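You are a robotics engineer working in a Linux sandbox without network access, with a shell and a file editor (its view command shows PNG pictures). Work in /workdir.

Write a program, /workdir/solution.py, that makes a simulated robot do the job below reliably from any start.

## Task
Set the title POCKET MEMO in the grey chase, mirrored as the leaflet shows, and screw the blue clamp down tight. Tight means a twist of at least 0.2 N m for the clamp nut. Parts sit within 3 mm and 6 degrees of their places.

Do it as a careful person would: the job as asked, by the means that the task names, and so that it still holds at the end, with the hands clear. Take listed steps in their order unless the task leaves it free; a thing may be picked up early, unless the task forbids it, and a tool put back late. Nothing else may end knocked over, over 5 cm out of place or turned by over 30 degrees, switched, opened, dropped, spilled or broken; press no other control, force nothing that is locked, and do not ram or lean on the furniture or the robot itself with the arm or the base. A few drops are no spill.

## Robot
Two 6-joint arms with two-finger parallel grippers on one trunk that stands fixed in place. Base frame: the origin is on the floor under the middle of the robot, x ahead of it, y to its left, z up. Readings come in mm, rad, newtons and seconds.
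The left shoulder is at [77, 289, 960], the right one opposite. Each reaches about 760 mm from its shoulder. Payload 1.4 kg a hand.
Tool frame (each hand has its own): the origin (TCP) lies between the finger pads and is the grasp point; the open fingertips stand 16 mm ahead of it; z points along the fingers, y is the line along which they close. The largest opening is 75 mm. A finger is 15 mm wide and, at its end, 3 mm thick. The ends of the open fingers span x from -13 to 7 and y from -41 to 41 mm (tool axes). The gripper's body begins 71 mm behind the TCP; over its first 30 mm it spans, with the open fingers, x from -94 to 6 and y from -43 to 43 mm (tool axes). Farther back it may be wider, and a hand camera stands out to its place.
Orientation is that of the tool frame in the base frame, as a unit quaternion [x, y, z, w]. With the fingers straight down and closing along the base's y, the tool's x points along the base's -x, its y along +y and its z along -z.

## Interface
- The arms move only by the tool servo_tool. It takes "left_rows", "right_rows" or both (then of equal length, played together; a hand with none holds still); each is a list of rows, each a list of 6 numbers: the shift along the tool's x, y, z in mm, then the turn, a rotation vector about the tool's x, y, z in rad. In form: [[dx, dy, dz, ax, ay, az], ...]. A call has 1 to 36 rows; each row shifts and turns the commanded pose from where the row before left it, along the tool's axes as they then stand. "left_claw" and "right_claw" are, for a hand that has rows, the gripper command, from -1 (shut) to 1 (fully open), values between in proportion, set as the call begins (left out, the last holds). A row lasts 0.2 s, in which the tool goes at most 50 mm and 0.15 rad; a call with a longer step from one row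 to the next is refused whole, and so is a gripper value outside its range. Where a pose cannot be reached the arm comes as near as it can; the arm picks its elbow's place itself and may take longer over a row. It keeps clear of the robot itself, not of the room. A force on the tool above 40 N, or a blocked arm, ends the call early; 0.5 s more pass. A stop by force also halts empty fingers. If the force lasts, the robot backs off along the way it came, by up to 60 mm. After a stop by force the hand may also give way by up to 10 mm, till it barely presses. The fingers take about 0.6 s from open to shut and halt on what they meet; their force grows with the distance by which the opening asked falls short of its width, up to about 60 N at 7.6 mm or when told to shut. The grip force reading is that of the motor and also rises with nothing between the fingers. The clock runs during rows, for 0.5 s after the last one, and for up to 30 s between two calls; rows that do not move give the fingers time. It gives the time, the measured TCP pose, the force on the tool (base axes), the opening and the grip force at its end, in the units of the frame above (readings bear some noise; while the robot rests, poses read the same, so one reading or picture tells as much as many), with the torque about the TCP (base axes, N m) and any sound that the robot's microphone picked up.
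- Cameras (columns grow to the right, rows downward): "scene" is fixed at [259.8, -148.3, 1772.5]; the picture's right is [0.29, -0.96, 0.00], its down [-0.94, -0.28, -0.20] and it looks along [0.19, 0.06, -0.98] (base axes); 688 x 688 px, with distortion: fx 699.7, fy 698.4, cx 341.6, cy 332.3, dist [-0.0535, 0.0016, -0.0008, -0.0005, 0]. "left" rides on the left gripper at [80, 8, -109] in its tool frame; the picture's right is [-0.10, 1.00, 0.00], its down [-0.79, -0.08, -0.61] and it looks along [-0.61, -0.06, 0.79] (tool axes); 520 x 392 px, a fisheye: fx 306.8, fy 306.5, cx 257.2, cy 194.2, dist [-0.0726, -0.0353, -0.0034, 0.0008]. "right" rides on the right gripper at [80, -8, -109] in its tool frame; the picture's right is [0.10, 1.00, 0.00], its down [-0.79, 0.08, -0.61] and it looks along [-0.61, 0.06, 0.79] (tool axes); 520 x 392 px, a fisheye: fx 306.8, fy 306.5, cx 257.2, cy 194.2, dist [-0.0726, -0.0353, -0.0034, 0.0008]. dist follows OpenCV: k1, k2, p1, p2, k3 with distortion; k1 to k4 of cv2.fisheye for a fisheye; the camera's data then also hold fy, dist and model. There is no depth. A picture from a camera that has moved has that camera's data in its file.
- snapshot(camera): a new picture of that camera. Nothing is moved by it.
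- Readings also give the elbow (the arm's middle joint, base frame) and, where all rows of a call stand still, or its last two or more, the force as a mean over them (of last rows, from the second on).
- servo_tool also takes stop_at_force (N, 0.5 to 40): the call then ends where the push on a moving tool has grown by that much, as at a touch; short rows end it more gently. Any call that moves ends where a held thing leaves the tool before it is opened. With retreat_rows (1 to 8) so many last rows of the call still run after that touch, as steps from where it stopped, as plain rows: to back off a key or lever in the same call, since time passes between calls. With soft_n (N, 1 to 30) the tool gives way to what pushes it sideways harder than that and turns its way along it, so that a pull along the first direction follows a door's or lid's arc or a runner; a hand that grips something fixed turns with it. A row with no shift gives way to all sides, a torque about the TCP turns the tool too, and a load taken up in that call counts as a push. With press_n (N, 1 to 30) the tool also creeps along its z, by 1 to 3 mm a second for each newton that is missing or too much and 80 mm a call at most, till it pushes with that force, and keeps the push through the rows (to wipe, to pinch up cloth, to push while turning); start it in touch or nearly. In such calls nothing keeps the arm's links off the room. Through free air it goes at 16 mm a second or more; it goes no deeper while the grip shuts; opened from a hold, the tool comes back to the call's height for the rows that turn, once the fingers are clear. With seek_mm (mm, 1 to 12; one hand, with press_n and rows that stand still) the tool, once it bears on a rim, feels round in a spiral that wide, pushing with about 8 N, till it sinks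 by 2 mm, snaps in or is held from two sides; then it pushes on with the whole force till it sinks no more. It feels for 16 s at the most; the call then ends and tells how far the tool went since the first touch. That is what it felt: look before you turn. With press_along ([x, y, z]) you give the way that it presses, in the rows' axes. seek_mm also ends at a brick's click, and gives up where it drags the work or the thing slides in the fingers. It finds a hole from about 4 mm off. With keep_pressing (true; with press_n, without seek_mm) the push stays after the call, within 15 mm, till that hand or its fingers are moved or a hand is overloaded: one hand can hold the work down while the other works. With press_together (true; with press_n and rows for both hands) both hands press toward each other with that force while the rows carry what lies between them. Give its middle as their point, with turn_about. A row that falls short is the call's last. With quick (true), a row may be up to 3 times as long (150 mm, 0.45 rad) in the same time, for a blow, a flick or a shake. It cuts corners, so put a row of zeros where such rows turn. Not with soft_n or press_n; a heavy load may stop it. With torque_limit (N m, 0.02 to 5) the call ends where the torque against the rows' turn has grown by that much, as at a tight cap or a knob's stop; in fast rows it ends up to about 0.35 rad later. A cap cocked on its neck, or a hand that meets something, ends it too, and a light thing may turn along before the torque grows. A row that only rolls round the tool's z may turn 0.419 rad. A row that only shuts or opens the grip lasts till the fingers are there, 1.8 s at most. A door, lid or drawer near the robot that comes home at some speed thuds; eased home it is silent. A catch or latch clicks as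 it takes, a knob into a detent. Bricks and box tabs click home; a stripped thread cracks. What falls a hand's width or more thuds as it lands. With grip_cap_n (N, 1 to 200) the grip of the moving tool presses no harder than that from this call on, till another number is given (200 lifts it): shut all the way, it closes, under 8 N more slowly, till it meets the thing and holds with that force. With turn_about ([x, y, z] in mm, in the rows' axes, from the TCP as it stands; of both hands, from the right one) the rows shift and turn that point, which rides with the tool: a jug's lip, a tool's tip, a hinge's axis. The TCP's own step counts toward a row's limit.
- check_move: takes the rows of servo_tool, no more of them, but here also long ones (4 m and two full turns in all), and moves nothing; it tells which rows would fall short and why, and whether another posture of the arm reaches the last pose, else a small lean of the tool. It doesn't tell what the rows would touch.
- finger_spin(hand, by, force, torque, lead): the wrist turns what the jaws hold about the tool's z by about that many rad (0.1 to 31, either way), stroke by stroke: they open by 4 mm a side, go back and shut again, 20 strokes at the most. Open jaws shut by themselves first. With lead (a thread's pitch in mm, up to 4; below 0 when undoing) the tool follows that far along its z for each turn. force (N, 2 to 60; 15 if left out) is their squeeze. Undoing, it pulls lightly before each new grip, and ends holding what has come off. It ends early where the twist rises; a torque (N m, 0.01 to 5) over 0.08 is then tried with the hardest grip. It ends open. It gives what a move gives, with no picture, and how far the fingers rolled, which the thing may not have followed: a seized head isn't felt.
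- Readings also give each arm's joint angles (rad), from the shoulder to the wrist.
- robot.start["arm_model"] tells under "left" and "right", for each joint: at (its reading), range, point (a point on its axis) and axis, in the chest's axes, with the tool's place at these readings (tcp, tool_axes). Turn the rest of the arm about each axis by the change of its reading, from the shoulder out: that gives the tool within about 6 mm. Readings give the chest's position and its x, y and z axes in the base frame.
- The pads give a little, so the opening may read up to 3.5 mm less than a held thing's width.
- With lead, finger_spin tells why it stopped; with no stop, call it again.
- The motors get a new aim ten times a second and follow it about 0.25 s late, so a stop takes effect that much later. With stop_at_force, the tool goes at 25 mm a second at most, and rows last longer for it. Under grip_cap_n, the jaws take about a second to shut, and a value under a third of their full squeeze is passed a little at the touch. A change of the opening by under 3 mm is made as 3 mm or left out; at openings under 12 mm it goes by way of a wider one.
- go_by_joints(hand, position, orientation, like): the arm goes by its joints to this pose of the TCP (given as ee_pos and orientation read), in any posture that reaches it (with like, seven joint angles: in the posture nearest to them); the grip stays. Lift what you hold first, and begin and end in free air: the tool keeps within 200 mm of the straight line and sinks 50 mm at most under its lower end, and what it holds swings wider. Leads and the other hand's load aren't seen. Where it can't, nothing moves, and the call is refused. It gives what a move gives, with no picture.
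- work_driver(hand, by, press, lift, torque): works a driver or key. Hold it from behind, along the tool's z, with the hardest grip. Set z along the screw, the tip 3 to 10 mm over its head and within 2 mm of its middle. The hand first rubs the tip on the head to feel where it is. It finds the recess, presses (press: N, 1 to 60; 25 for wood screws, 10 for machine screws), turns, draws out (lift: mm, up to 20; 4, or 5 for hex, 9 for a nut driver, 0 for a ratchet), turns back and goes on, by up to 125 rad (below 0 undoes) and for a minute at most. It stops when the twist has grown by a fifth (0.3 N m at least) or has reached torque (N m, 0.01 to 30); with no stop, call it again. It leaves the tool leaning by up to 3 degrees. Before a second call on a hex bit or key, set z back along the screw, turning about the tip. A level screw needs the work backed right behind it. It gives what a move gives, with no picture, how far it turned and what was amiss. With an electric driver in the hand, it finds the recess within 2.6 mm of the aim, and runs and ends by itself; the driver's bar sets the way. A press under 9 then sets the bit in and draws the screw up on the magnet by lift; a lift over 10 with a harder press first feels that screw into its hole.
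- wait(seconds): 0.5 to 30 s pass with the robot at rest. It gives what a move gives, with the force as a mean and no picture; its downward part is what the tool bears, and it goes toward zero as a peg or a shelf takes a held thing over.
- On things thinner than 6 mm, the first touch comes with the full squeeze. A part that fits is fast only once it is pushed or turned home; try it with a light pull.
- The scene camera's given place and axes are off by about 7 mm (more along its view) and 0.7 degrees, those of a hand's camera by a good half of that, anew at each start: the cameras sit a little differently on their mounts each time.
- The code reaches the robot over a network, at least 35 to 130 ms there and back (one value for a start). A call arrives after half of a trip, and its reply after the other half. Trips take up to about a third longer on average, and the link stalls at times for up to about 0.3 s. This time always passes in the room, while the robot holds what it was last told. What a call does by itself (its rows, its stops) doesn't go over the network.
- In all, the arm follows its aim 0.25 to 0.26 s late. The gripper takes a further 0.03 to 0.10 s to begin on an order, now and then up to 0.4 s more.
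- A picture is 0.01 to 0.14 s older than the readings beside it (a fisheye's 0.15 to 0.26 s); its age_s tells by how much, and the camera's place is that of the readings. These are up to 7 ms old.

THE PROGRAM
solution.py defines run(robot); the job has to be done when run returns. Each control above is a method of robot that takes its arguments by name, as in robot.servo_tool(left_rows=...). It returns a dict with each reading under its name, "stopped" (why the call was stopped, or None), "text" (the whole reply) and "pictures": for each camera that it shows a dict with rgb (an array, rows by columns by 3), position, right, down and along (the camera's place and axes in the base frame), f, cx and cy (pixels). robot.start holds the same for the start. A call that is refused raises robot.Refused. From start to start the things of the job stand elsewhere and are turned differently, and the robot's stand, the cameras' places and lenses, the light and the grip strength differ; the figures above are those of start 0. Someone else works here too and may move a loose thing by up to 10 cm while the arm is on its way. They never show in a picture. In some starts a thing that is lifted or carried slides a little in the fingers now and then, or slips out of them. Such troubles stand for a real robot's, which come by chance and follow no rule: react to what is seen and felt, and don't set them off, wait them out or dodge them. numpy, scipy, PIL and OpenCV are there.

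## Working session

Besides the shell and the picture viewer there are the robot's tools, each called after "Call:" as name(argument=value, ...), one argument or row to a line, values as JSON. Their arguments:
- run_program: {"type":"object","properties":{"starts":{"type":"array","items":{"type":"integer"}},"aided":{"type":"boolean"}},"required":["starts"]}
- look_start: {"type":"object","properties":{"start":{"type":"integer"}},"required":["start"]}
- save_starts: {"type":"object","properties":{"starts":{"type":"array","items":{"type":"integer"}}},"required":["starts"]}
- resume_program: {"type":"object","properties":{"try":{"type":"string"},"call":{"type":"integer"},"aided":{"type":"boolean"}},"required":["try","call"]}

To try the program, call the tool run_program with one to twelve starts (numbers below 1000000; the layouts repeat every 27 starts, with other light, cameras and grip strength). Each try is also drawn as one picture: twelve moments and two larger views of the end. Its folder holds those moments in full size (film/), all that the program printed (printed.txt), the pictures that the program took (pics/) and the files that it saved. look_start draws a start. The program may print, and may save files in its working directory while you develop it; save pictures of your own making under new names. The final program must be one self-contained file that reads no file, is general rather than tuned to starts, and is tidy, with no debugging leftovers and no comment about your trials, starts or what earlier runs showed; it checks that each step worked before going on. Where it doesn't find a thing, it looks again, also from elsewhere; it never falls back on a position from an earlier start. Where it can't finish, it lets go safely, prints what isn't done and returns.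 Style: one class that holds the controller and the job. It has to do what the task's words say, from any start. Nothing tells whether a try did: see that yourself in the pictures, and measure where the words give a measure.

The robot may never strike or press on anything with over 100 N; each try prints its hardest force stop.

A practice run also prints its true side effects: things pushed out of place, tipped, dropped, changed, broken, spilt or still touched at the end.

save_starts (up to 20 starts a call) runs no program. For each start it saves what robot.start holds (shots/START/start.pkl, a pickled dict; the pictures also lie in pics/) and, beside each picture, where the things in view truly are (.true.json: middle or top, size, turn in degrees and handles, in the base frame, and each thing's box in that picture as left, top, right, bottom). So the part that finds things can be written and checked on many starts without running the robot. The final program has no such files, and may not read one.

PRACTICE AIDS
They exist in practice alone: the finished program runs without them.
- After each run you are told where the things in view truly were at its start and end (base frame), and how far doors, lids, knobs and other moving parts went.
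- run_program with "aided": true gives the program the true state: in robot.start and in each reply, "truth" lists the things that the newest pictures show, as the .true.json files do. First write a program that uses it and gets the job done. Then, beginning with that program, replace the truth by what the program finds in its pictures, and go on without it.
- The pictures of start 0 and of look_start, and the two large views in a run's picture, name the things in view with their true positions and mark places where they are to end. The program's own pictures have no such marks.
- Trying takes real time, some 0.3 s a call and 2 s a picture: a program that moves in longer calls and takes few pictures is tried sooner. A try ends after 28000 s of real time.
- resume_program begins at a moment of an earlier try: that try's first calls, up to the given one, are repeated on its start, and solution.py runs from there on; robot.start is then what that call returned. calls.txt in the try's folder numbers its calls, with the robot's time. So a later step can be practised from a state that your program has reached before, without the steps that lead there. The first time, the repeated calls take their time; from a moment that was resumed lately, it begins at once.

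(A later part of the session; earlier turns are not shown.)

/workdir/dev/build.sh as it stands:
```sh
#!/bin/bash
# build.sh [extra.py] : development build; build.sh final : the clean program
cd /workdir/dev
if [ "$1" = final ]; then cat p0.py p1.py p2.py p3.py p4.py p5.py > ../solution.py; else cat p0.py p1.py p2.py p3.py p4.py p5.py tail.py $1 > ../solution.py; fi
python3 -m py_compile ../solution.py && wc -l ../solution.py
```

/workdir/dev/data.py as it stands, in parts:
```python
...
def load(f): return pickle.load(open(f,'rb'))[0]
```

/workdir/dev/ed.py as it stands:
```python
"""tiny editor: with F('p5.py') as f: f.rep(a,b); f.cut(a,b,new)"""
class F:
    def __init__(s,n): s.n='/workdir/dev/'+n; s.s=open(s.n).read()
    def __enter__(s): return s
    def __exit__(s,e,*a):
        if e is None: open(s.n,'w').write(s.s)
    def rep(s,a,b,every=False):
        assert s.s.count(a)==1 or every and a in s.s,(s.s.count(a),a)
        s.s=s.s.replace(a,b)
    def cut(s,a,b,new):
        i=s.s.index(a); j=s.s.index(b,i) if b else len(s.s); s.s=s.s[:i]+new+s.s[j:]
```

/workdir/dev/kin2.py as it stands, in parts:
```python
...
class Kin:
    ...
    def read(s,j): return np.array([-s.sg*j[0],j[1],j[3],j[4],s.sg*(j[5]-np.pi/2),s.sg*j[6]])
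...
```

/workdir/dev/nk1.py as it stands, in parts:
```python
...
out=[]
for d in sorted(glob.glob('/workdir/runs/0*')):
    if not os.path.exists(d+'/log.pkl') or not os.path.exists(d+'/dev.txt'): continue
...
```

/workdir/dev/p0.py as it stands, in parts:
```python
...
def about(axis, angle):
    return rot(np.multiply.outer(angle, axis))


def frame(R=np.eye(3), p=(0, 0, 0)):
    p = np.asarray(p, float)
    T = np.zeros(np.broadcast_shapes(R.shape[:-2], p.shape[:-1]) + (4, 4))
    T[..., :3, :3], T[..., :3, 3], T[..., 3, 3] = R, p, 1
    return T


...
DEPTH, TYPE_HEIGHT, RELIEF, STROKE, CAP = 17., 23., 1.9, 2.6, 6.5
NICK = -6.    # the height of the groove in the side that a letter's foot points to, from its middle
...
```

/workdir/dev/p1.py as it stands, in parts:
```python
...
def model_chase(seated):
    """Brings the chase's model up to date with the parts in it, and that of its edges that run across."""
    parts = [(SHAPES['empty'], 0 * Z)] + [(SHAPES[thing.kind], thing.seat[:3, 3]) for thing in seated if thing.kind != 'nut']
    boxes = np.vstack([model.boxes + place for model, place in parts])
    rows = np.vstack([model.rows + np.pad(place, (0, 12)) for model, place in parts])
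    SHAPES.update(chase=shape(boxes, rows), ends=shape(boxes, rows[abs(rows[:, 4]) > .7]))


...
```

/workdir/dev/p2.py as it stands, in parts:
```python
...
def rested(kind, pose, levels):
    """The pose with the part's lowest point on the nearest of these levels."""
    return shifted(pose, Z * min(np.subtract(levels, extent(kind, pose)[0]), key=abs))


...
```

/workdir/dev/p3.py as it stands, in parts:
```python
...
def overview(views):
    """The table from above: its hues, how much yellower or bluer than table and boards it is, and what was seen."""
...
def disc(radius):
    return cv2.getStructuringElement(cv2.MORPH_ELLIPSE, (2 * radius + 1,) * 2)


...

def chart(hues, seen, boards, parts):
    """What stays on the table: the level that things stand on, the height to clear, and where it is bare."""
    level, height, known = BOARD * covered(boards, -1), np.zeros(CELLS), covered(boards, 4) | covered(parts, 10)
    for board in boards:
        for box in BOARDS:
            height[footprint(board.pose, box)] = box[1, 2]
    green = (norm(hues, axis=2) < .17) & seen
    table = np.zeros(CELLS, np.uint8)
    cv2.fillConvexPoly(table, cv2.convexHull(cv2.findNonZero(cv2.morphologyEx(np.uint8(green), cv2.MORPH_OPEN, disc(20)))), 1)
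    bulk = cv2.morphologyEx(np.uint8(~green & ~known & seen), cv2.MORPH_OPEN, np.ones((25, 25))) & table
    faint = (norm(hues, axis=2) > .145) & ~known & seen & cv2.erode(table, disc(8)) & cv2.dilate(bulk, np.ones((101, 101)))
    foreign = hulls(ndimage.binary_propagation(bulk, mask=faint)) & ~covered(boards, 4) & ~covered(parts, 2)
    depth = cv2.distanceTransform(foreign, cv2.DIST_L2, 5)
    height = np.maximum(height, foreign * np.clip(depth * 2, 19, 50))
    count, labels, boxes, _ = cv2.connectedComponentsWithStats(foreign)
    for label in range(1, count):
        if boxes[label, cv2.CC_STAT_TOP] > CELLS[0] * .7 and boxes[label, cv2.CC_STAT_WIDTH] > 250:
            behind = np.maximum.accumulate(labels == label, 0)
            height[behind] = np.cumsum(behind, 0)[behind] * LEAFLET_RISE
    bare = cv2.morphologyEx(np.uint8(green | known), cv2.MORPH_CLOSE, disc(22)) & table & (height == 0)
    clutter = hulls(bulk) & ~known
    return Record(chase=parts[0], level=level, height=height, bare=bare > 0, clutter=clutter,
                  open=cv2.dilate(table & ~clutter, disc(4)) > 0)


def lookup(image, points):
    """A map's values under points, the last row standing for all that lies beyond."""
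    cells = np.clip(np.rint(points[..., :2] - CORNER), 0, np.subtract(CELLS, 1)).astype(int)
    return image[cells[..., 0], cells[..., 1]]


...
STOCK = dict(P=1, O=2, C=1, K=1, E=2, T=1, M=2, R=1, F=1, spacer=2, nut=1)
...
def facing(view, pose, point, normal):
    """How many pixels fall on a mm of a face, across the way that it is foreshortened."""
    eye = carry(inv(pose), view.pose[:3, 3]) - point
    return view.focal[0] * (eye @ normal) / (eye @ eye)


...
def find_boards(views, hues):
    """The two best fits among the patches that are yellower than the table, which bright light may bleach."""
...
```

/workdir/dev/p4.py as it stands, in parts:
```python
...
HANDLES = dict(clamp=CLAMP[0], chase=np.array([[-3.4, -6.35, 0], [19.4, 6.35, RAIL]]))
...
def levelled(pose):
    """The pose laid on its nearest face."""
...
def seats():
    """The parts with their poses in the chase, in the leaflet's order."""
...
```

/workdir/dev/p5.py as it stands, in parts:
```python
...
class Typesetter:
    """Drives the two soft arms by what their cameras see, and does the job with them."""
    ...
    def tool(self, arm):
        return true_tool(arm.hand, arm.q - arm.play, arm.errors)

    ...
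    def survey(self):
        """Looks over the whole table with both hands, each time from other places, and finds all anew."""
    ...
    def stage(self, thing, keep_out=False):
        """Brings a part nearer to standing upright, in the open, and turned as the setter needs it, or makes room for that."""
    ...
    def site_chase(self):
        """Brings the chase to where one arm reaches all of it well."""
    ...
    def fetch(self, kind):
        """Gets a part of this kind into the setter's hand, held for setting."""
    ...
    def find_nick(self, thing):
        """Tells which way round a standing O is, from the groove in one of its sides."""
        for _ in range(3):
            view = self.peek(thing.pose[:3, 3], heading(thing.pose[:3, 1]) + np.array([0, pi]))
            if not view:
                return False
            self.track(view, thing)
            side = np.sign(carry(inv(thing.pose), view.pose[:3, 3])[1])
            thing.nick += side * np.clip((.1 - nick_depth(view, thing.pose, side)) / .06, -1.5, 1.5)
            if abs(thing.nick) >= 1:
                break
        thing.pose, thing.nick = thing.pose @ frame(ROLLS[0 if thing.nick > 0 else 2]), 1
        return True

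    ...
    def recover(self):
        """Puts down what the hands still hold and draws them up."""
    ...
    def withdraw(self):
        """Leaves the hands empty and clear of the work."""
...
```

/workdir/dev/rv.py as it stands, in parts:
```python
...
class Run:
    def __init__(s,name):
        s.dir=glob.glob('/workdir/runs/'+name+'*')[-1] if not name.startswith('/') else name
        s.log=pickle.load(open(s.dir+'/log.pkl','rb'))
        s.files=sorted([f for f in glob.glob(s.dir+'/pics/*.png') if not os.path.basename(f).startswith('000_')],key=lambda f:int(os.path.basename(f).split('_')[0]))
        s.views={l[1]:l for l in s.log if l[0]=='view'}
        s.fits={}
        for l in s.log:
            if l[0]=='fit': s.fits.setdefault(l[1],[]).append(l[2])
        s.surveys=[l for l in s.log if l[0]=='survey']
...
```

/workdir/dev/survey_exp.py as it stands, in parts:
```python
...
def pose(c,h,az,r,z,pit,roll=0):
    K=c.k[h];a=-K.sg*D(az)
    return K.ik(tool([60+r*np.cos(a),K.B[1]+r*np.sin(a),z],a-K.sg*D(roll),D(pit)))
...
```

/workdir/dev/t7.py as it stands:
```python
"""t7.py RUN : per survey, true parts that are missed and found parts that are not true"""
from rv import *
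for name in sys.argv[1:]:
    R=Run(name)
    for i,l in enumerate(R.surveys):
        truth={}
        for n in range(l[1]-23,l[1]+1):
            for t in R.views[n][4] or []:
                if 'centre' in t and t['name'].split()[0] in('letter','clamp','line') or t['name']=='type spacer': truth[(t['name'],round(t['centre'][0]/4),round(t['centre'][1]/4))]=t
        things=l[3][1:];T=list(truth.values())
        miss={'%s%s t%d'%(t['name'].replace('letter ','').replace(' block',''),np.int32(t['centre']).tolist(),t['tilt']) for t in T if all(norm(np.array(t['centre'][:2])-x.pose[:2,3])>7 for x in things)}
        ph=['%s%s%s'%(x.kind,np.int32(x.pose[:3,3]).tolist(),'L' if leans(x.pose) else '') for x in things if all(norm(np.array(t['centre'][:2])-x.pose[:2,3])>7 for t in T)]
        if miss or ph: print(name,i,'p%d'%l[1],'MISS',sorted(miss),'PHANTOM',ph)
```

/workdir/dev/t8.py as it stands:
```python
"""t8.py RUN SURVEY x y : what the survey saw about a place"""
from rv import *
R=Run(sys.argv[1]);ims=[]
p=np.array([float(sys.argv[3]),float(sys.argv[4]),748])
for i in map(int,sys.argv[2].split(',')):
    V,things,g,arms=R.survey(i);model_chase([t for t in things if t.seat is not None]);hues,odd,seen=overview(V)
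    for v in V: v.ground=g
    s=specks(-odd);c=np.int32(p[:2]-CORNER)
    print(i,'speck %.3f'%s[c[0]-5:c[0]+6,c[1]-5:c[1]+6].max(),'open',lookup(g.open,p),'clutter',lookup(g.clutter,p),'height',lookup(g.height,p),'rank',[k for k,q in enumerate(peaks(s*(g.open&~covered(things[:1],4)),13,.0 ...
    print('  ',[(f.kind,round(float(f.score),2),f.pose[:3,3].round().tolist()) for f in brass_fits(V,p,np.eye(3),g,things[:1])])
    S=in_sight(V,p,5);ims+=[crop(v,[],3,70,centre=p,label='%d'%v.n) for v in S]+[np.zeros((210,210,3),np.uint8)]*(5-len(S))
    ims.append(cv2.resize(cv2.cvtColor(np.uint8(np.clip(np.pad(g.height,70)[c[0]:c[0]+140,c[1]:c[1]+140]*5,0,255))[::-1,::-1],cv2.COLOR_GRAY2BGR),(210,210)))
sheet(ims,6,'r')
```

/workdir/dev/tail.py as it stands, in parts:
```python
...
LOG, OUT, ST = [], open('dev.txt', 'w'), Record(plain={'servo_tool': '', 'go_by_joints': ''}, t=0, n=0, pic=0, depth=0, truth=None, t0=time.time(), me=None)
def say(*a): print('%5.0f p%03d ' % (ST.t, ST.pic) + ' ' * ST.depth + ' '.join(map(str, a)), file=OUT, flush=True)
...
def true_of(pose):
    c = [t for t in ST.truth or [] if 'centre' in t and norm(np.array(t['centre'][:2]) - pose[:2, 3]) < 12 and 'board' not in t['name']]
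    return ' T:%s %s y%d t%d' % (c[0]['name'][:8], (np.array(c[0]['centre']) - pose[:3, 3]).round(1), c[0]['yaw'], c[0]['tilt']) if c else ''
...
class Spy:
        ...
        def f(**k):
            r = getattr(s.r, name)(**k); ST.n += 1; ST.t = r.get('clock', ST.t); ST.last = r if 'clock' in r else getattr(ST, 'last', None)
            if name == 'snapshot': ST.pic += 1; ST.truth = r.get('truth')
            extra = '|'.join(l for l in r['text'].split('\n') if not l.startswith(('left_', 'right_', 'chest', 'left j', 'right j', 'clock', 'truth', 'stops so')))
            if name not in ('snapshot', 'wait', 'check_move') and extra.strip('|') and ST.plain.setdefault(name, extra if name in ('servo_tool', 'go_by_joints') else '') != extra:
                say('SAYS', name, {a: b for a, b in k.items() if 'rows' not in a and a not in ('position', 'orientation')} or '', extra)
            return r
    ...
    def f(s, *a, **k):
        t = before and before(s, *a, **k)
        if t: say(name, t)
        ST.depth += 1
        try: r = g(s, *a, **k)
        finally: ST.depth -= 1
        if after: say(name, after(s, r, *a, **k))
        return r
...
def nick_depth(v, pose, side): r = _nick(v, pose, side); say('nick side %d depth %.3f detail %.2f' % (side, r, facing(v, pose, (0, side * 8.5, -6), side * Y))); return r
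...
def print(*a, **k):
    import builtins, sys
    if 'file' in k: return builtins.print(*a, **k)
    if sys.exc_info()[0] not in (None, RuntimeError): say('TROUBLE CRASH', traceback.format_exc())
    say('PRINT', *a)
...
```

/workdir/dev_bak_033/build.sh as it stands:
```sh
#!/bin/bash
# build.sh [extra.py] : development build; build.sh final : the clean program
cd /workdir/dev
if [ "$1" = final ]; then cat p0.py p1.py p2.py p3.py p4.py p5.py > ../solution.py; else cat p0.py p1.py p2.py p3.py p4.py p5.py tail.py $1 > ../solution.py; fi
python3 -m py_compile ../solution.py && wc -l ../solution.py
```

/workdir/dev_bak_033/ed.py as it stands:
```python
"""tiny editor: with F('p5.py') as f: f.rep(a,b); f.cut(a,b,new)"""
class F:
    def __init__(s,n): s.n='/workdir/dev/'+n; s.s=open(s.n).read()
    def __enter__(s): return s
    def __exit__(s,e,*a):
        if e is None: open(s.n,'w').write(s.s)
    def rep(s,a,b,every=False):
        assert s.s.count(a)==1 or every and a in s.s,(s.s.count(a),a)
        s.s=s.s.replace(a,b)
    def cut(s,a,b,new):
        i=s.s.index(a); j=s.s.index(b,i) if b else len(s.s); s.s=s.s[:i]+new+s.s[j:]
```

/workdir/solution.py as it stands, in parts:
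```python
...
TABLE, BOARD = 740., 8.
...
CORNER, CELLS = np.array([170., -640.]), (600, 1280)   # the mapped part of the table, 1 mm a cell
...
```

```bash
cd /workdir/dev; cat > tplan.py <<'E'
"""plans the whole job on surveyed layouts, with perfect execution: tplan.py [layouts]"""
from rv import *
import time
class Dry(Typesetter):
    def __init__(s,things,ground,arms):
        s.things,s.ground,s.arms,s.chase,s.surveys,s.out=things,ground,arms,things[0],1,[]
        ground.chase=s.chase;s.failed=[];s.peeks=[];s.phantoms=[];s.raked=False
        for a in arms: a.held=None
    def pick(s,g,t): a=g.arm;a.held,a.carried,a.grip,a.width=t,g.carried,g,g.width;s.out.append('%s%s%s'%(t.kind[:2],g.arm.hand[0],'%.0f'%g.cost if hasattr(g,'cost') else '!'))
    def put(s,a,tool): a.held.pose=rested(a.held.kind,levelled(tool@a.carried),[TABLE]);a.held=None
    def move_chase(s,w):
        g=w.grip;s.chase.pose=w.end;s.out.append('CHASE%s(%d)'%(g.arm.hand[0],w.lift))
    def find_nick(s,t): t.nick=1;return True
    def identify(s,t): t.kind=next(k for k in 'POCKETM' if sum(x.kind==k for x in s.things)<STOCK[k]);s.out.append('id')
    def go(s):
        s.site_chase()
        for kind,seat in seats():
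            s.fetch(kind);t=s.setter.held;t.seat=seat;t.pose=s.chase.pose@seat;s.setter.held=None
runs={int(d.split('start')[1])%27:d for d in sorted(glob.glob('/workdir/runs/0*')) if os.path.exists(d+'/log.pkl') and int(d[14:17])>=28 and os.path.getsize(d+'/log.pkl')>1e6}
for n in map(int,sys.argv[1:]):
    if n not in runs: print(n,'none');continue
    S=[l for l in pickle.load(open(runs[n]+'/log.pkl','rb')) if l[0]=='survey'][0]
    g=Record(**{k:np.float32(x) if getattr(x,'dtype',0)==np.float16 else x for k,x in vars(S[4]).items()})
    d=Dry(S[3],g,S[5]);t=time.time()
    try: d.go()
    except RuntimeError as e: d.out.append('FAIL '+str(e))
    print(n,len(d.things),'%.0fs'%(time.time()-t),' '.join(x for x in d.out if '!' not in x),flush=True)
E
(timeout 550 python3 tplan.py $(seq 0 13) | cut -c1-230) & (timeout 550 python3 tplan.py $(seq 14 26) | cut -c1-230); wait
```

```text
14 17 18s CHASEr(42) Pr1 Or2 Kr2 Er1 Tr2 Mr2 Er2 Mr2 Or2 spl2 clr2 nur2
15 17 21s Mr1 CHASEr(39) Pr1 Ol1 Cr2 Kl2 Er1 id Tl4 Tl4 Er2 Ml1 Ol2 spr2 clr2
16 17 27s CHASEr(32) Pr2 Or2 Cr2 Kr2 El2 spl2 Ml2 Er2 Ml2 Ol3 spl2 cll2 nur2
17 17 21s CHASEl(41) Pr2 Or1 Cr2 Kl2 El1 Tl2 Mr2 El2 Ml2 id Or8 spl2 cll2 nur2
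18 17 14s Er1 CHASEr(43) Pl2 Cr1 Kr2 Tr2 Or1 clr2
19 none
20 17 21s CHASEr(43) Pl2 Ol2 Cr2 Kl1 El2 Tl1 spr2 Ml2 El2 Mr1 Ol2 spl2 cll2 nul3
21 17 17s Tl1 CHASEr(42) Pl2 Or2 Cl2 Kl2 Er1 El2 Ml3 Ol2 spr1 cll2
22 17 26s spr1 CHASEl(20) id Pr8 Ol1 Cl3 Kl1 El2 spr1 El2 Ml2 Ol2 spl2 nur2
23 17 9s Pr1 Ol1 Kl2 Tl2 spl2 Ml2 Ol2 spl2 clr3
24 17 15s CHASEr(43) Pl2 Ol1 Cl2 El1 Tl2 Ml3 Er2 id Ml3 Ol1 spr1 cll2
25 17 14s CHASEl(32) Pr2 Ol2 Cl2 Kl2 Er1 id id Tl4 El3 Ml2 Ol2 spl2 clr3
26 17 30s CHASEl(20) Pl2 Ol2 Cr2 Kl1 id Tl3 spl2 Ml2 El2 Mr2 Ol2 spl2 cll2 nul2
0 17 15s CHASEr(43) id Cr3 Kr1 Er1 Tr2 Mr2 El2 Ml2 spr4 clr3 nur2
1 17 20s clr1 CHASEl(42) Or2 Cr2 Kl1 Tl1 spl2 Ml2 Er2 Ml2 Ol2 spl2 nur2
2 17 16s CHASEl(20) Pr2 Or2 Cr1 Kr2 Er3 Tr2 spr2 Mr1 El5 Mr2 Ol2 spr2 clr2
3 17 20s CHASEr(42) id Or3 Kr2 Er2 Tr2 Mr2 Er3 Mr2 id Or3 clr2 nur2
4 17 20s CHASEl(50) Pr2 Or2 Cr1 Er2 Tr1 El2 Mr3 Or2 spl2 cll2 nul2
5 16 15s CHASEl(43) Pl3 Ol1 Cr2 Kl2 El2 spl2 Ml2 El2 Mr3 Ol1 spr8
6 17 13s CHASEl(43) Pl2 Kl3 El1 Tl5 Mr1 El2 Ml5 Ol3 cll2
7 17 23s Ol2 El1 CHASEr(43) Cr1 Kl2 Tl4 spl2 Ml2 El2 Ml2 Or2 spl2 cll2
8 17 20s clr1 CHASEl(43) Pr1 Or1 Cl2 Kl2 Mr3 El2 Mr4 Or2 spr2 nur2
9 17 27s CHASEr(43) Pl13 Ol1 Cr1 Kl1 El2 Tr2 spr2 Ml2 El2 Mr2 Ol2 spr2 cll2 nur2
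10 17 15s CHASEr(20) Pr3 Or2 Cr2 Kr2 Tl2 Er2 Ml2 id Or4 Or1 spr2 clr2
11 17 30s CHASEr(39) Pr2 Ol2 Cl3 Kl2 Tl2 Ml1 El1 Ml2 Ol3 spl2 cll1 nul2
12 17 17s El1 CHASEl(42) Kl2 Tl2 Ml1 Ml2 id Ol3 cll2 nul2
13 17 16s CHASEl(42) Pr2 Ol2 Cr2 Kl2 Er1 Tl2 Mr2 El2 Ml2 Or3 spl3 clr2
```

```bash
cd /workdir/dev; python3 - <<'E'
from ed import F
with F('p5.py') as f:
    f.rep('''            thing.nick += side * np.clip((.1 - nick_depth(view, thing.pose, side)) / .06, -1.5, 1.5)
''','''            trust = min(facing(view, thing.pose, (0, side * DEPTH / 2, NICK), side * Y), 1)
            thing.nick += side * trust * np.clip((.1 - nick_depth(view, thing.pose, side)) / .06, -1.5, 1.5)
''')
E
cat > x9.py <<'E'

ST.lie = False
_s2 = search
def search(views, kind, pose, shifts, turn, others=()):
    fit = _s2(views, kind, pose, shifts, turn, others)
    import sys
    if ST.lie and kind == 'nut' and sys._getframe(1).f_locals.get('fit') is not None: fit.score = 0
    return fit
def DEV(me):
    me.survey(); me.site_chase()
    nut = next(t for t in me.things if t.kind == 'nut')
    nut.pose = nut.pose @ frame(about(X, pi)); ST.lie = True
    try:
        for _ in range(4):
            if nut.pose[2, 2] > .9: break
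            me.stage(nut)
    except RuntimeError as e: say('PRINT while lying', e)
    ST.lie = False; nut.known = False
    say('FAULT flipped', true_of(nut.pose))
    for _ in range(6):
        try:
            me.recover(); me.survey(); me.fetch('nut'); say('FAULT in hand', true_of(me.setter.held.pose)); break
        except RuntimeError as e: say('PRINT', e)
    me.withdraw()
E
./build.sh x9.py
```

```text
2354 ../solution.py
```

Call:
run_program(
  starts=[263,264,265,266],
  aided=true,
)

```text
start 263: the program ran to its end; ended at 134 s after 79 calls; force stops 0; side effects: none; picture: runs/044_start263/film.png
truly, at the start (base frame, mm): type chase middle [488.0, -82.0, 755.0], turned -7.0 degrees; letter p block middle [263.0, -147.0, 752.0], turned 11.0 degrees; letter o block middle [531.0, 158.0, 760.0], turned 19.0 degrees; letter c block middle [640.0, -202.0, 752.0], turned -11.0 degrees; letter k block middle [358.0, 195.0, 752.0], turned -2.0 degrees; letter e block middle [432.0, -9.0, 752.0], turned 6.0 degrees; letter t block middle [480.0, 148.0, 760.0], turned -154.0 degrees; type spacer middle [586.0, 71.0, 750.0], turned -168.0 degrees; letter m block middle [496.0, -5.0, 752.0], turned -105.0 degrees; letter e block middle [276.0, -43.0, 752.0], turned -40.0 degrees; letter m block middle [396.0, -368.0, 752.0], turned -100.0 degrees; letter o block middle [623.0, 66.0, 752.0], turned 43.0 degrees; type spacer middle [535.0, -319.0, 750.0], turned 39.0 degrees; line clamp middle [512.0, 53.0, 750.0], turned -171.0 degrees; clamp nut middle [619.0, -20.0, 746.0], turned 25.0 degrees; eraser middle [270.0, 533.0, 754.0], turned -90.0 degrees
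truly, at the end (base frame, mm): type chase middle [326.0, 54.0, 755.0], turned 138.0 degrees; letter p block middle [263.0, -147.0, 752.0], turned 11.0 degrees; letter o block middle [531.0, 158.0, 760.0], turned 19.0 degrees; letter c block middle [640.0, -202.0, 752.0], turned -11.0 degrees; letter k block middle [358.0, 195.0, 752.0], turned -2.0 degrees; letter e block middle [432.0, -9.0, 752.0], turned 6.0 degrees; letter t block middle [480.0, 148.0, 760.0], turned -154.0 degrees; type spacer middle [586.0, 71.0, 750.0], turned -168.0 degrees; letter m block middle [496.0, -5.0, 752.0], turned -105.0 degrees; letter e block middle [276.0, -43.0, 752.0], turned -40.0 degrees; letter m block middle [396.0, -368.0, 752.0], turned -100.0 degrees; letter o block middle [623.0, 66.0, 752.0], turned 43.0 degrees; type spacer middle [535.0, -319.0, 750.0], turned 39.0 degrees; line clamp middle [512.0, 53.0, 750.0], turned -171.0 degrees; clamp nut middle [619.0, -20.0, 746.0], turned 25.0 degrees; paste cloth middle [450.0, 403.0, 760.0], its own corners [[384.0, 424.0, 745.0], [372.0, 309.0, 745.0], [479.0, 319.0, 746.0], [527.0, 439.0, 747.0]], 40% lying open

start 264: the program ran to its end; ended at 346 s after 206 calls; force stops 0; side effects: none; picture: runs/044_start264/film.png
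truly, at the start (base frame, mm): type chase middle [465.0, 26.0, 755.0], turned -90.0 degrees; letter p block middle [525.0, -81.0, 752.0], turned -162.0 degrees; letter o block middle [652.0, -93.0, 752.0], turned 35.0 degrees; letter c block middle [340.0, -100.0, 752.0], turned 115.0 degrees; letter k block middle [640.0, 214.0, 752.0], turned -46.0 degrees; letter e block middle [547.0, 18.0, 752.0], turned 67.0 degrees; letter t block middle [360.0, 152.0, 752.0], turned -92.0 degrees; type spacer middle [366.0, -54.0, 750.0], turned 63.0 degrees; letter m block middle [597.0, -48.0, 752.0], turned 104.0 degrees; letter e block middle [463.0, -292.0, 752.0], turned 129.0 degrees; letter m block middle [387.0, 8.0, 752.0], turned 73.0 degrees; letter o block middle [654.0, 46.0, 752.0], turned 134.0 degrees; type spacer middle [504.0, -276.0, 750.0], turned -94.0 degrees; line clamp middle [570.0, 85.0, 750.0], turned 42.0 degrees; clamp nut middle [335.0, 33.0, 746.0], turned 22.0 degrees; letter f block middle [447.0, -218.0, 760.0], turned -90.0 degrees
truly, at the end (base frame, mm): type chase middle [374.0, 114.0, 755.0], turned 160.0 degrees; letter p block middle [525.0, -81.0, 752.0], turned -162.0 degrees; letter o block middle [652.0, -93.0, 752.0], turned 35.0 degrees; letter c block middle [340.0, -100.0, 752.0], turned 115.0 degrees; letter k block middle [640.0, 214.0, 752.0], turned -46.0 degrees; letter e block middle [547.0, 18.0, 752.0], turned 67.0 degrees; letter t block middle [351.0, 255.0, 752.0], turned -116.0 degrees; type spacer middle [366.0, -54.0, 750.0], turned 63.0 degrees; letter m block middle [597.0, -48.0, 752.0], turned 104.0 degrees; letter e block middle [463.0, -292.0, 752.0], turned 129.0 degrees; letter m block middle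 [387.0, 8.0, 752.0], turned 73.0 degrees; letter o block middle [654.0, 46.0, 752.0], turned 134.0 degrees; type spacer middle [504.0, -276.0, 750.0], turned -94.0 degrees; line clamp middle [570.0, 85.0, 750.0], turned 42.0 degrees; clamp nut middle [296.0, 282.0, 746.0], turned -99.0 degrees; paste cloth middle [450.0, 453.0, 760.0], its own corners [[384.0, 474.0, 745.0], [372.0, 359.0, 745.0], [479.0, 369.0, 746.0], [527.0, 489.0, 747.0]], 40% lying open

start 265: the program ran to its end; ended at 403 s after 258 calls; force stops 0; side effects: none; picture: runs/044_start265/film.png
truly, at the start (base frame, mm): type chase middle [457.0, 86.0, 755.0], turned -89.0 degrees; letter p block middle [311.0, -206.0, 748.0], turned 27.0 degrees; letter o block middle [368.0, 125.0, 752.0], turned 92.0 degrees; letter c block middle [450.0, -184.0, 760.0], turned 95.0 degrees; letter k block middle [447.0, 270.0, 760.0], turned -14.0 degrees; letter e block middle [556.0, 58.0, 752.0], turned 1.0 degrees; letter t block middle [379.0, 320.0, 752.0], turned 75.0 degrees; type spacer middle [619.0, 90.0, 750.0], turned -128.0 degrees; letter m block middle [371.0, 164.0, 752.0], turned 136.0 degrees; letter e block middle [423.0, -86.0, 760.0], turned -8.0 degrees; letter m block middle [380.0, -169.0, 760.0], turned -98.0 degrees; letter o block middle [612.0, 312.0, 752.0], turned -160.0 degrees; type spacer middle [347.0, 18.0, 750.0], turned -24.0 degrees; line clamp middle [543.0, 135.0, 750.0], turned -102.0 degrees; clamp nut middle [537.0, -252.0, 746.0], turned 78.0 degrees; letter r block middle [495.0, 280.0, 760.0], turned -90.0 degrees
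truly, at the end (base frame, mm): type chase middle [320.0, -18.0, 755.0], turned -144.0 degrees; letter p block middle [311.0, -206.0, 748.0], turned 27.0 degrees; letter o block middle [368.0, 125.0, 752.0], turned 92.0 degrees; letter c block middle [450.0, -184.0, 760.0], turned 95.0 degrees; letter k block middle [447.0, 270.0, 760.0], turned -14.0 degrees; letter e block middle [556.0, 58.0, 752.0], turned 1.0 degrees; letter t block middle [379.0, 320.0, 752.0], turned 75.0 degrees; type spacer middle [619.0, 90.0, 750.0], turned -128.0 degrees; letter m block middle [371.0, 164.0, 752.0], turned 136.0 degrees; letter e block middle [423.0, -86.0, 760.0], turned -8.0 degrees; letter m block middle [380.0, -169.0, 760.0], turned -98.0 degrees; letter o block middle [612.0, 312.0, 752.0], turned -160.0 degrees; type spacer middle [408.0, -281.0, 750.0], turned -36.0 degrees; line clamp middle [543.0, 135.0, 750.0], turned -102.0 degrees; clamp nut middle [349.0, -309.0, 746.0], turned -10.0 degrees; paste cloth middle [450.0, 503.0, 760.0], its own corners [[384.0, 524.0, 745.0], [372.0, 409.0, 745.0], [479.0, 419.0, 746.0], [527.0, 539.0, 747.0]], 40% lying open

start 266: the program ran to its end; ended at 220 s after 148 calls; force stops 0; side effects: none; picture: runs/044_start266/film.png
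truly, at the start (base frame, mm): type chase middle [343.0, 96.0, 755.0], turned 178.0 degrees; letter p block middle [473.0, -309.0, 752.0], turned 107.0 degrees; letter o block middle [622.0, 120.0, 752.0], turned 110.0 degrees; letter c block middle [431.0, 16.0, 752.0], turned -146.0 degrees; letter k block middle [635.0, 179.0, 752.0], turned -2.0 degrees; letter e block middle [484.0, 43.0, 752.0], turned 47.0 degrees; letter t block middle [510.0, 0.0, 752.0], turned 6.0 degrees; type spacer middle [482.0, 89.0, 750.0], turned -58.0 degrees; letter m block middle [432.0, 279.0, 760.0], turned -165.0 degrees; letter e block middle [299.0, 186.0, 752.0], turned 132.0 degrees; letter m block middle [526.0, 37.0, 752.0], turned 156.0 degrees; letter o block middle [442.0, 177.0, 760.0], turned -58.0 degrees; type spacer middle [601.0, 53.0, 750.0], turned -34.0 degrees; line clamp middle [625.0, -87.0, 750.0], turned 74.0 degrees; clamp nut middle [520.0, 95.0, 746.0], turned 90.0 degrees; letter f block middle [447.0, -218.0, 760.0], turned -90.0 degrees
truly, at the end (base frame, mm): type chase middle [343.0, 96.0, 755.0], turned 178.0 degrees; letter p block middle [473.0, -309.0, 752.0], turned 107.0 degrees; letter o block middle [622.0, 120.0, 752.0], turned 110.0 degrees; letter c block middle [431.0, 16.0, 752.0], turned -146.0 degrees; letter k block middle [635.0, 179.0, 752.0], turned -2.0 degrees; letter e block middle [484.0, 43.0, 752.0], turned 47.0 degrees; letter t block middle [510.0, 0.0, 752.0], turned 6.0 degrees; type spacer middle [482.0, 89.0, 750.0], turned -58.0 degrees; letter m block middle [432.0, 279.0, 760.0], turned -165.0 degrees; letter e block middle [299.0, 186.0, 752.0], turned 132.0 degrees; letter m block middle [526.0,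 37.0, 752.0], turned 156.0 degrees; letter o block middle [442.0, 177.0, 760.0], turned -58.0 degrees; type spacer middle [601.0, 53.0, 750.0], turned -34.0 degrees; line clamp middle [625.0, -87.0, 750.0], turned 74.0 degrees; clamp nut middle [349.0, 223.0, 746.0], turned -64.0 degrees; paste cloth middle [450.0, 453.0, 760.0], its own corners [[384.0, 474.0, 745.0], [372.0, 359.0, 745.0], [479.0, 369.0, 746.0], [527.0, 489.0, 747.0]], 40% lying open
```

```bash
cd /workdir/dev; cp ../final_038.py ../solution.py; ./s 044; for s in 263 264 265 266; do echo == $s; ./d 044 $s | grep -E "nut|FAULT|TROUBLE|put " | cut -c1-130 | head -40; done
```

```text
== 263: p028 END real 165 s cpu 43 calls 79;

== 264: p034 nut is not where it was;p034 FAULT flipped ;p064 FAULT in hand T:clamp nu [-0.5 -0.3 -0.3] y18 t1;p066 END real 340 s cpu 94 calls 206;

== 265: p041 nut is not where it was;p041 FAULT flipped T:clamp nu [-2.7 -2.8 0.2] y34 t90;p076 FAULT in hand T:clamp nu [-1.4 -0.3 -0.4] y-12 t0;p078 END real 402 s cpu 99 calls 258;

== 266: p025 nut is not where it was;p025 FAULT flipped T:clamp nu [-0.3 0.1 -0.1] y90 t0;p052 FAULT in hand T:clamp nu [ 1.5 1.4 -1.7] y90 t1;p054 END real 259 s cpu 78 calls 148;

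== 263
== 264
106 p028 put (350.9 252.5 765.6 y153.5 t9.1)
159 p033 take nut left (334.7 32.0 746.1 y-0.0 t0.0) tool (330.8 38.8 757.3 y120.0 t45.0) open 46 cost 2.6 call 102
192 p034 TROUBLE the nut is not where it was lastfit 0.00/72
192 p034 PRINT while lying the nut is not where it was
192 p034 FAULT flipped 
275 p061 take nut left (257.7 61.9 746.1 y-120.0 t0.0) tool (257.7 61.9 758.6 y-120.0 t0.0) open 40 cost 0.0 call 180
315 p062 track nut 0.82/70 (259.1 62.6 746.5 y-120.0 t0.1) T:nu [-1.1 0.4 -0.5] y19 t0
318 p063 track nut 0.58/70 (258.5 62.8 746.1 y-120.0 t0.1) T:nu [-0.5 0.2 -0.1] y19 t0
323 p064 FAULT in hand T:nu [-0.5 -0.3 -0.3] y18 t1
327 p064 put (296.9 278.7 758.7 y123.6 t0.0)
342 p066 track nut 0.75/70 (294.4 279.3 746.0 y123.1 t0.1) T:nu [ 1.6 2.7 -0. ] y-99 t0
== 265
108 p028 put (406.1 -282.7 763.0 y-125.1 t15.2)
168 p035 take nut right (536.8 -251.9 745.8 y-0.0 t0.4) tool (530.1 -255.8 757.0 y-150.0 t45.0) open 46 cost 2.5 call 109
194 p036 track nut 0.49/98 (537.5 -250.6 747.3 y-0.0 t0.1) T:nu [-0.5 -1.4 -1.3] y78 t0
198 p037 track nut 0.51/98 (538.1 -250.3 747.6 y0.0 t0.2) T:nu [-1.1 -1.7 -1.6] y78 t0
203 p038 track nut 0.52/98 (538.1 -250.1 747.7 y-0.0 t0.1) T:nu [-1.1 -1.9 -1.7] y78 t0
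207 p039 put (245.9 -204.7 760.7 y124.1 t39.0)
222 p041 TROUBLE the nut is not where it was lastfit 0.00/65
222 p041 PRINT while lying the nut is not where it was
222 p041 FAULT flipped T:nu [-2.7 -2.8 0.2] y34 t90
303 p068 take nut right (237.3 -198.5 752.7 y33.3 t89.8) tool (242.5 -206.4 769.9 y123.3 t39.0) open 46 cost 3.1 call 208
343 p069 track nut 0.45/64 (238.0 -198.6 752.6 y34.1 t89.5) T:nu [-0. 0.6 0.4] y34 t90
346 p070 track nut 0.44/67 (238.7 -197.7 752.8 y33.5 t89.8) T:nu [-0.7 -0.3 0.2] y34 t90
350 p071 put (346.6 -292.8 758.4 y109.7 t45.0)
366 p073 track nut 0.55/72 (351.6 -313.2 747.1 y19.6 t0.3) T:nu [-0.6 -0.8 -1.1] y-12 t0
366 p073 take nut right (351.6 -313.2 747.1 y-115.4 t0.0) tool (351.6 -313.2 759.6 y-115.4 t0.0) open 40 cost 0.0 call 231
373 p074 track nut 0.77/71 (351.2 -314.0 746.1 y-115.4 t0.1) T:nu [-0.2 0. -0.1] y-12 t0
376 p075 track nut 0.51/71 (351.4 -313.9 746.2 y-115.4 t0.1) T:nu [-0.4 -0.1 -0.2] y-12 t0
382 p076 FAULT in hand T:nu [-1.4 -0.3 -0.4] y-12 t0
386 p076 put (351.5 -309.2 759.1 y-112.8 t0.0)
399 p078 track nut 0.80/71 (350.7 -308.1 746.4 y-112.8 t0.0) T:nu [-1.7 -0.9 -0.4] y-10 t0
== 266
55 p024 take nut left (520.3 94.9 746.1 y0.0 t0.2) tool (513.6 91.0 757.3 y-150.0 t45.0) open 46 cost 2.6 call 58
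95 p025 TROUBLE the nut is not where it was lastfit 0.00/69
95 p025 PRINT while lying the nut is not where it was
95 p025 FAULT flipped T:nu [-0.3 0.1 -0.1] y90 t0
155 p049 take nut left (520.1 94.8 745.9 y45.0 t0.0) tool (520.1 94.8 758.4 y45.0 t0.0) open 40 cost 0.0 call 122
188 p050 track nut 0.81/71 (519.6 93.8 746.5 y45.0 t0.0) T:nu [ 0.4 1.2 -0.5] y90 t0
191 p051 track nut 0.56/71 (519.4 93.2 746.5 y45.0 t0.0) T:nu [ 0.6 1.8 -0.5] y90 t0
195 p052 FAULT in hand T:nu [ 1.5 1.4 -1.7] y90 t1
199 p052 put (352.1 224.3 758.2 y-108.6 t0.0)
217 p054 track nut 0.86/71 (348.8 224.2 746.4 y-108.5 t0.0) T:nu [ 0.2 -1.2 -0.4] y-64 t0
```

```bash
cd /workdir/dev; tail -8 ../runs/044_start263/dev.txt | cut -c1-200; python3 t7.py 044_start263 044_start264 044_start265 044_start266 041_start257 041_start258 041_start259 041_start260; cat > x9.py <<'E'

ST.lie = False
_t2 = Typesetter.track
def lying_track(s, view, thing, *a, **k):
    F = frame(about(X, pi * (ST.lie and thing.kind == 'nut')))
    thing.pose = thing.pose @ F
    try: return _t2(s, view, thing, *a, **k)
    finally: thing.pose = thing.pose @ F
Typesetter.track = lying_track
def DEV(me):
    me.survey(); me.site_chase()
    if not any(t.kind == 'nut' for t in me.things): me.survey()
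    nut = next(t for t in me.things if t.kind == 'nut')
    nut.pose = nut.pose @ frame(about(X, pi)); ST.lie = True
    try:
        for _ in range(4):
            if nut.pose[2, 2] > .9: break
            me.stage(nut)
    except RuntimeError as e: say('PRINT while lying', e)
    ST.lie = False; nut.known = False
    say('FAULT flipped', true_of(nut.pose))
    for _ in range(6):
        try:
            me.recover(); me.survey(); me.fetch('nut'); say('FAULT in hand', true_of(me.setter.held.pose)); break
        except RuntimeError as e: say('PRINT', e)
    me.withdraw()
E
python3 t8.py 044_start263 0 619 -20
```

```text
         ~~~^^^^
  File "solution.py", line 2341, in DEV
    nut = next(t for t in me.things if t.kind == 'nut')
StopIteration

  134 p028 END real 165 s cpu 43 calls 79 [array([[ -8., -22., -16., -10., -10., -13.],
       [  8.,  22.,  16.,  10.,  10.,  13.]]), array([[ -9., -25., -14., -12., -10., -13.],
       [  8.,  20.,  15.,   8.,  10.,  13.]])]
044_start263 0 p24 MISS ['clamp nut[619, -20, 746] t0'] PHANTOM []
041_start260 0 p24 MISS [] PHANTOM ['R[495, 231, 759]']
0 speck 0.391 open False clutter 1 height 28.0 rank []
   [('block', 0.21, [615.0, -20.0, 750.0]), ('block', 0.21, [611.0, -18.0, 747.0]), ('block', 0.0, [626.0, -18.0, 746.0]), ('nut', 0.17, [610.0, -28.0, 747.0]), ('nut', 0.18, [621.0, -14.0, 753.0]), ('nut', 0.17, [611.0, -29.0, 746.0])]
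```

View /workdir/v/r.png

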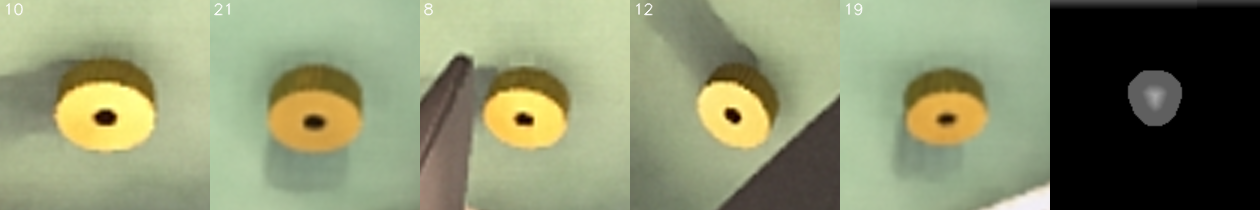

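```bash
cd /workdir/dev; cp p3.py /tmp/p3_old.py; python3 - <<'E'
from ed import F
with F('p3.py') as f:
    f.rep('''    bulk = cv2.morphologyEx(np.uint8(~green & ~known & seen), cv2.MORPH_OPEN, np.ones((25, 25))) & table
''','''    strange, brassy = ~green & ~known & seen, hues @ (1, -1) > .4    # a brass patch has to be larger than the nut looks
    bulk = (ndimage.grey_opening(strange & ~brassy, 25) | ndimage.grey_opening(strange, 35)) & table
''')
E
cat > t11.py <<'E'
from rv import *
src=open('/tmp/p3_old.py').read();exec(src[src.index('def chart('):src.index('def lookup(')].replace('def chart','def chart_old'))
ims=[]
for name in sys.argv[1:]:
    V,things,g,arms=Run(name).survey(0);model_chase([]);hues,odd,seen=overview(V);boards=find_boards(V,hues);parts=[t for t in things if t.kind in HANDLES]
    a,b=chart_old(hues,seen,boards,parts),chart(hues,seen,boards,parts);A,B=chart_old(hues,seen,boards,things),chart(hues,seen,boards,things)
    def comps(m):
        n,l,s,c=cv2.connectedComponentsWithStats(cv2.morphologyEx(np.uint8(m),cv2.MORPH_OPEN,disc(3)));return [((c[i][::-1]+CORNER).round().tolist(),int(s[i,4])) for i in range(1,n)]
    print(name,'first: lost',comps((a.height>0)&(b.height==0)),'final: lost',comps((A.height>0)&(B.height==0)),'small left',[c for c in comps(b.clutter) if c[1]<2500 and abs(c[0][1])<450],flush=True)
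E
L=$(cd ../runs; ls -d 03[123]_* 041_* 044_*); (python3 t11.py $(echo $L | cut -d' ' -f1-19) | cut -c1-260) & (python3 t11.py $(echo $L | cut -d' ' -f20-) | cut -c1-260); wait
```

```text
032_start4 first: lost [] final: lost [] small left []
032_start8 first: lost [] final: lost [] small left []
031_start10 first: lost [([273.0, 602.0], 2058)] final: lost [([273.0, 602.0], 2058)] small left []
031_start12 first: lost [] final: lost [] small left []
031_start17 first: lost [([273.0, 588.0], 2020)] final: lost [([273.0, 588.0], 2020)] small left []
031_start22 first: lost [] final: lost [] small left []
031_start24 first: lost [] final: lost [] small left []
031_start25 first: lost [] final: lost [] small left [([427.0, -313.0], 987), ([502.0, -316.0], 68)]
031_start26 first: lost [([275.0, 635.0], 183)] final: lost [([275.0, 635.0], 183)] small left []
031_start4 first: lost [([273.0, 622.0], 754)] final: lost [([273.0, 622.0], 754)] small left []
031_start5 first: lost [] final: lost [] small left []
031_start7 first: lost [([273.0, 602.0], 1925)] final: lost [([273.0, 602.0], 1925)] small left []
032_start1 first: lost [([272.0, 627.0], 911)] final: lost [([272.0, 627.0], 911)] small left []
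032_start13 first: lost [] final: lost [] small left [([181.0, 392.0], 1298)]
032_start14 first: lost [([201.0, 534.0], 2054)] final: lost [] small left []
032_start16 first: lost [([199.0, 531.0], 1988)] final: lost [([199.0, 531.0], 1988)] small left []
032_start18 first: lost [] final: lost [] small left []
032_start2 first: lost [([270.0, 575.0], 4634)] final: lost [([270.0, 575.0], 4634)] small left []
032_start20 first: lost [([270.0, 575.0], 4634)] final: lost [([270.0, 575.0], 4634)] small left []Traceback (most recent call last):
  File "/workdir/dev/t11.py", line 5, in <module>
    V,things,g,arms=Run(name).survey(0);model_chase([]);hues,odd,seen=overview(V);boards=find_boards(V,hues);parts=[t for t in things if t.kind in HANDLES]
                    ~~~^^^^^^
  File "/workdir/dev/rv.py", line 11, in __init__
    s.log=pickle.load(open(s.dir+'/log.pkl','rb'))
                      ~~~~^^^^^^^^^^^^^^^^^^^^^^^
FileNotFoundError: [Errno 2] No such file or directory: '/workdir/runs/032_start9/log.pkl'
Traceback (most recent call last):
  File "/workdir/dev/t11.py", line 5, in <module>
    V,things,g,arms=Run(name).survey(0);model_chase([]);hues,odd,seen=overview(V);boards=find_boards(V,hues);parts=[t for t in things if t.kind in HANDLES]
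                    ~~~^^^^^^
  File "/workdir/dev/rv.py", line 11, in __init__
    s.log=pickle.load(open(s.dir+'/log.pkl','rb'))
                      ~~~~^^^^^^^^^^^^^^^^^^^^^^^
FileNotFoundError: [Errno 2] No such file or directory: '/workdir/runs/032_start21/log.pkl'
```

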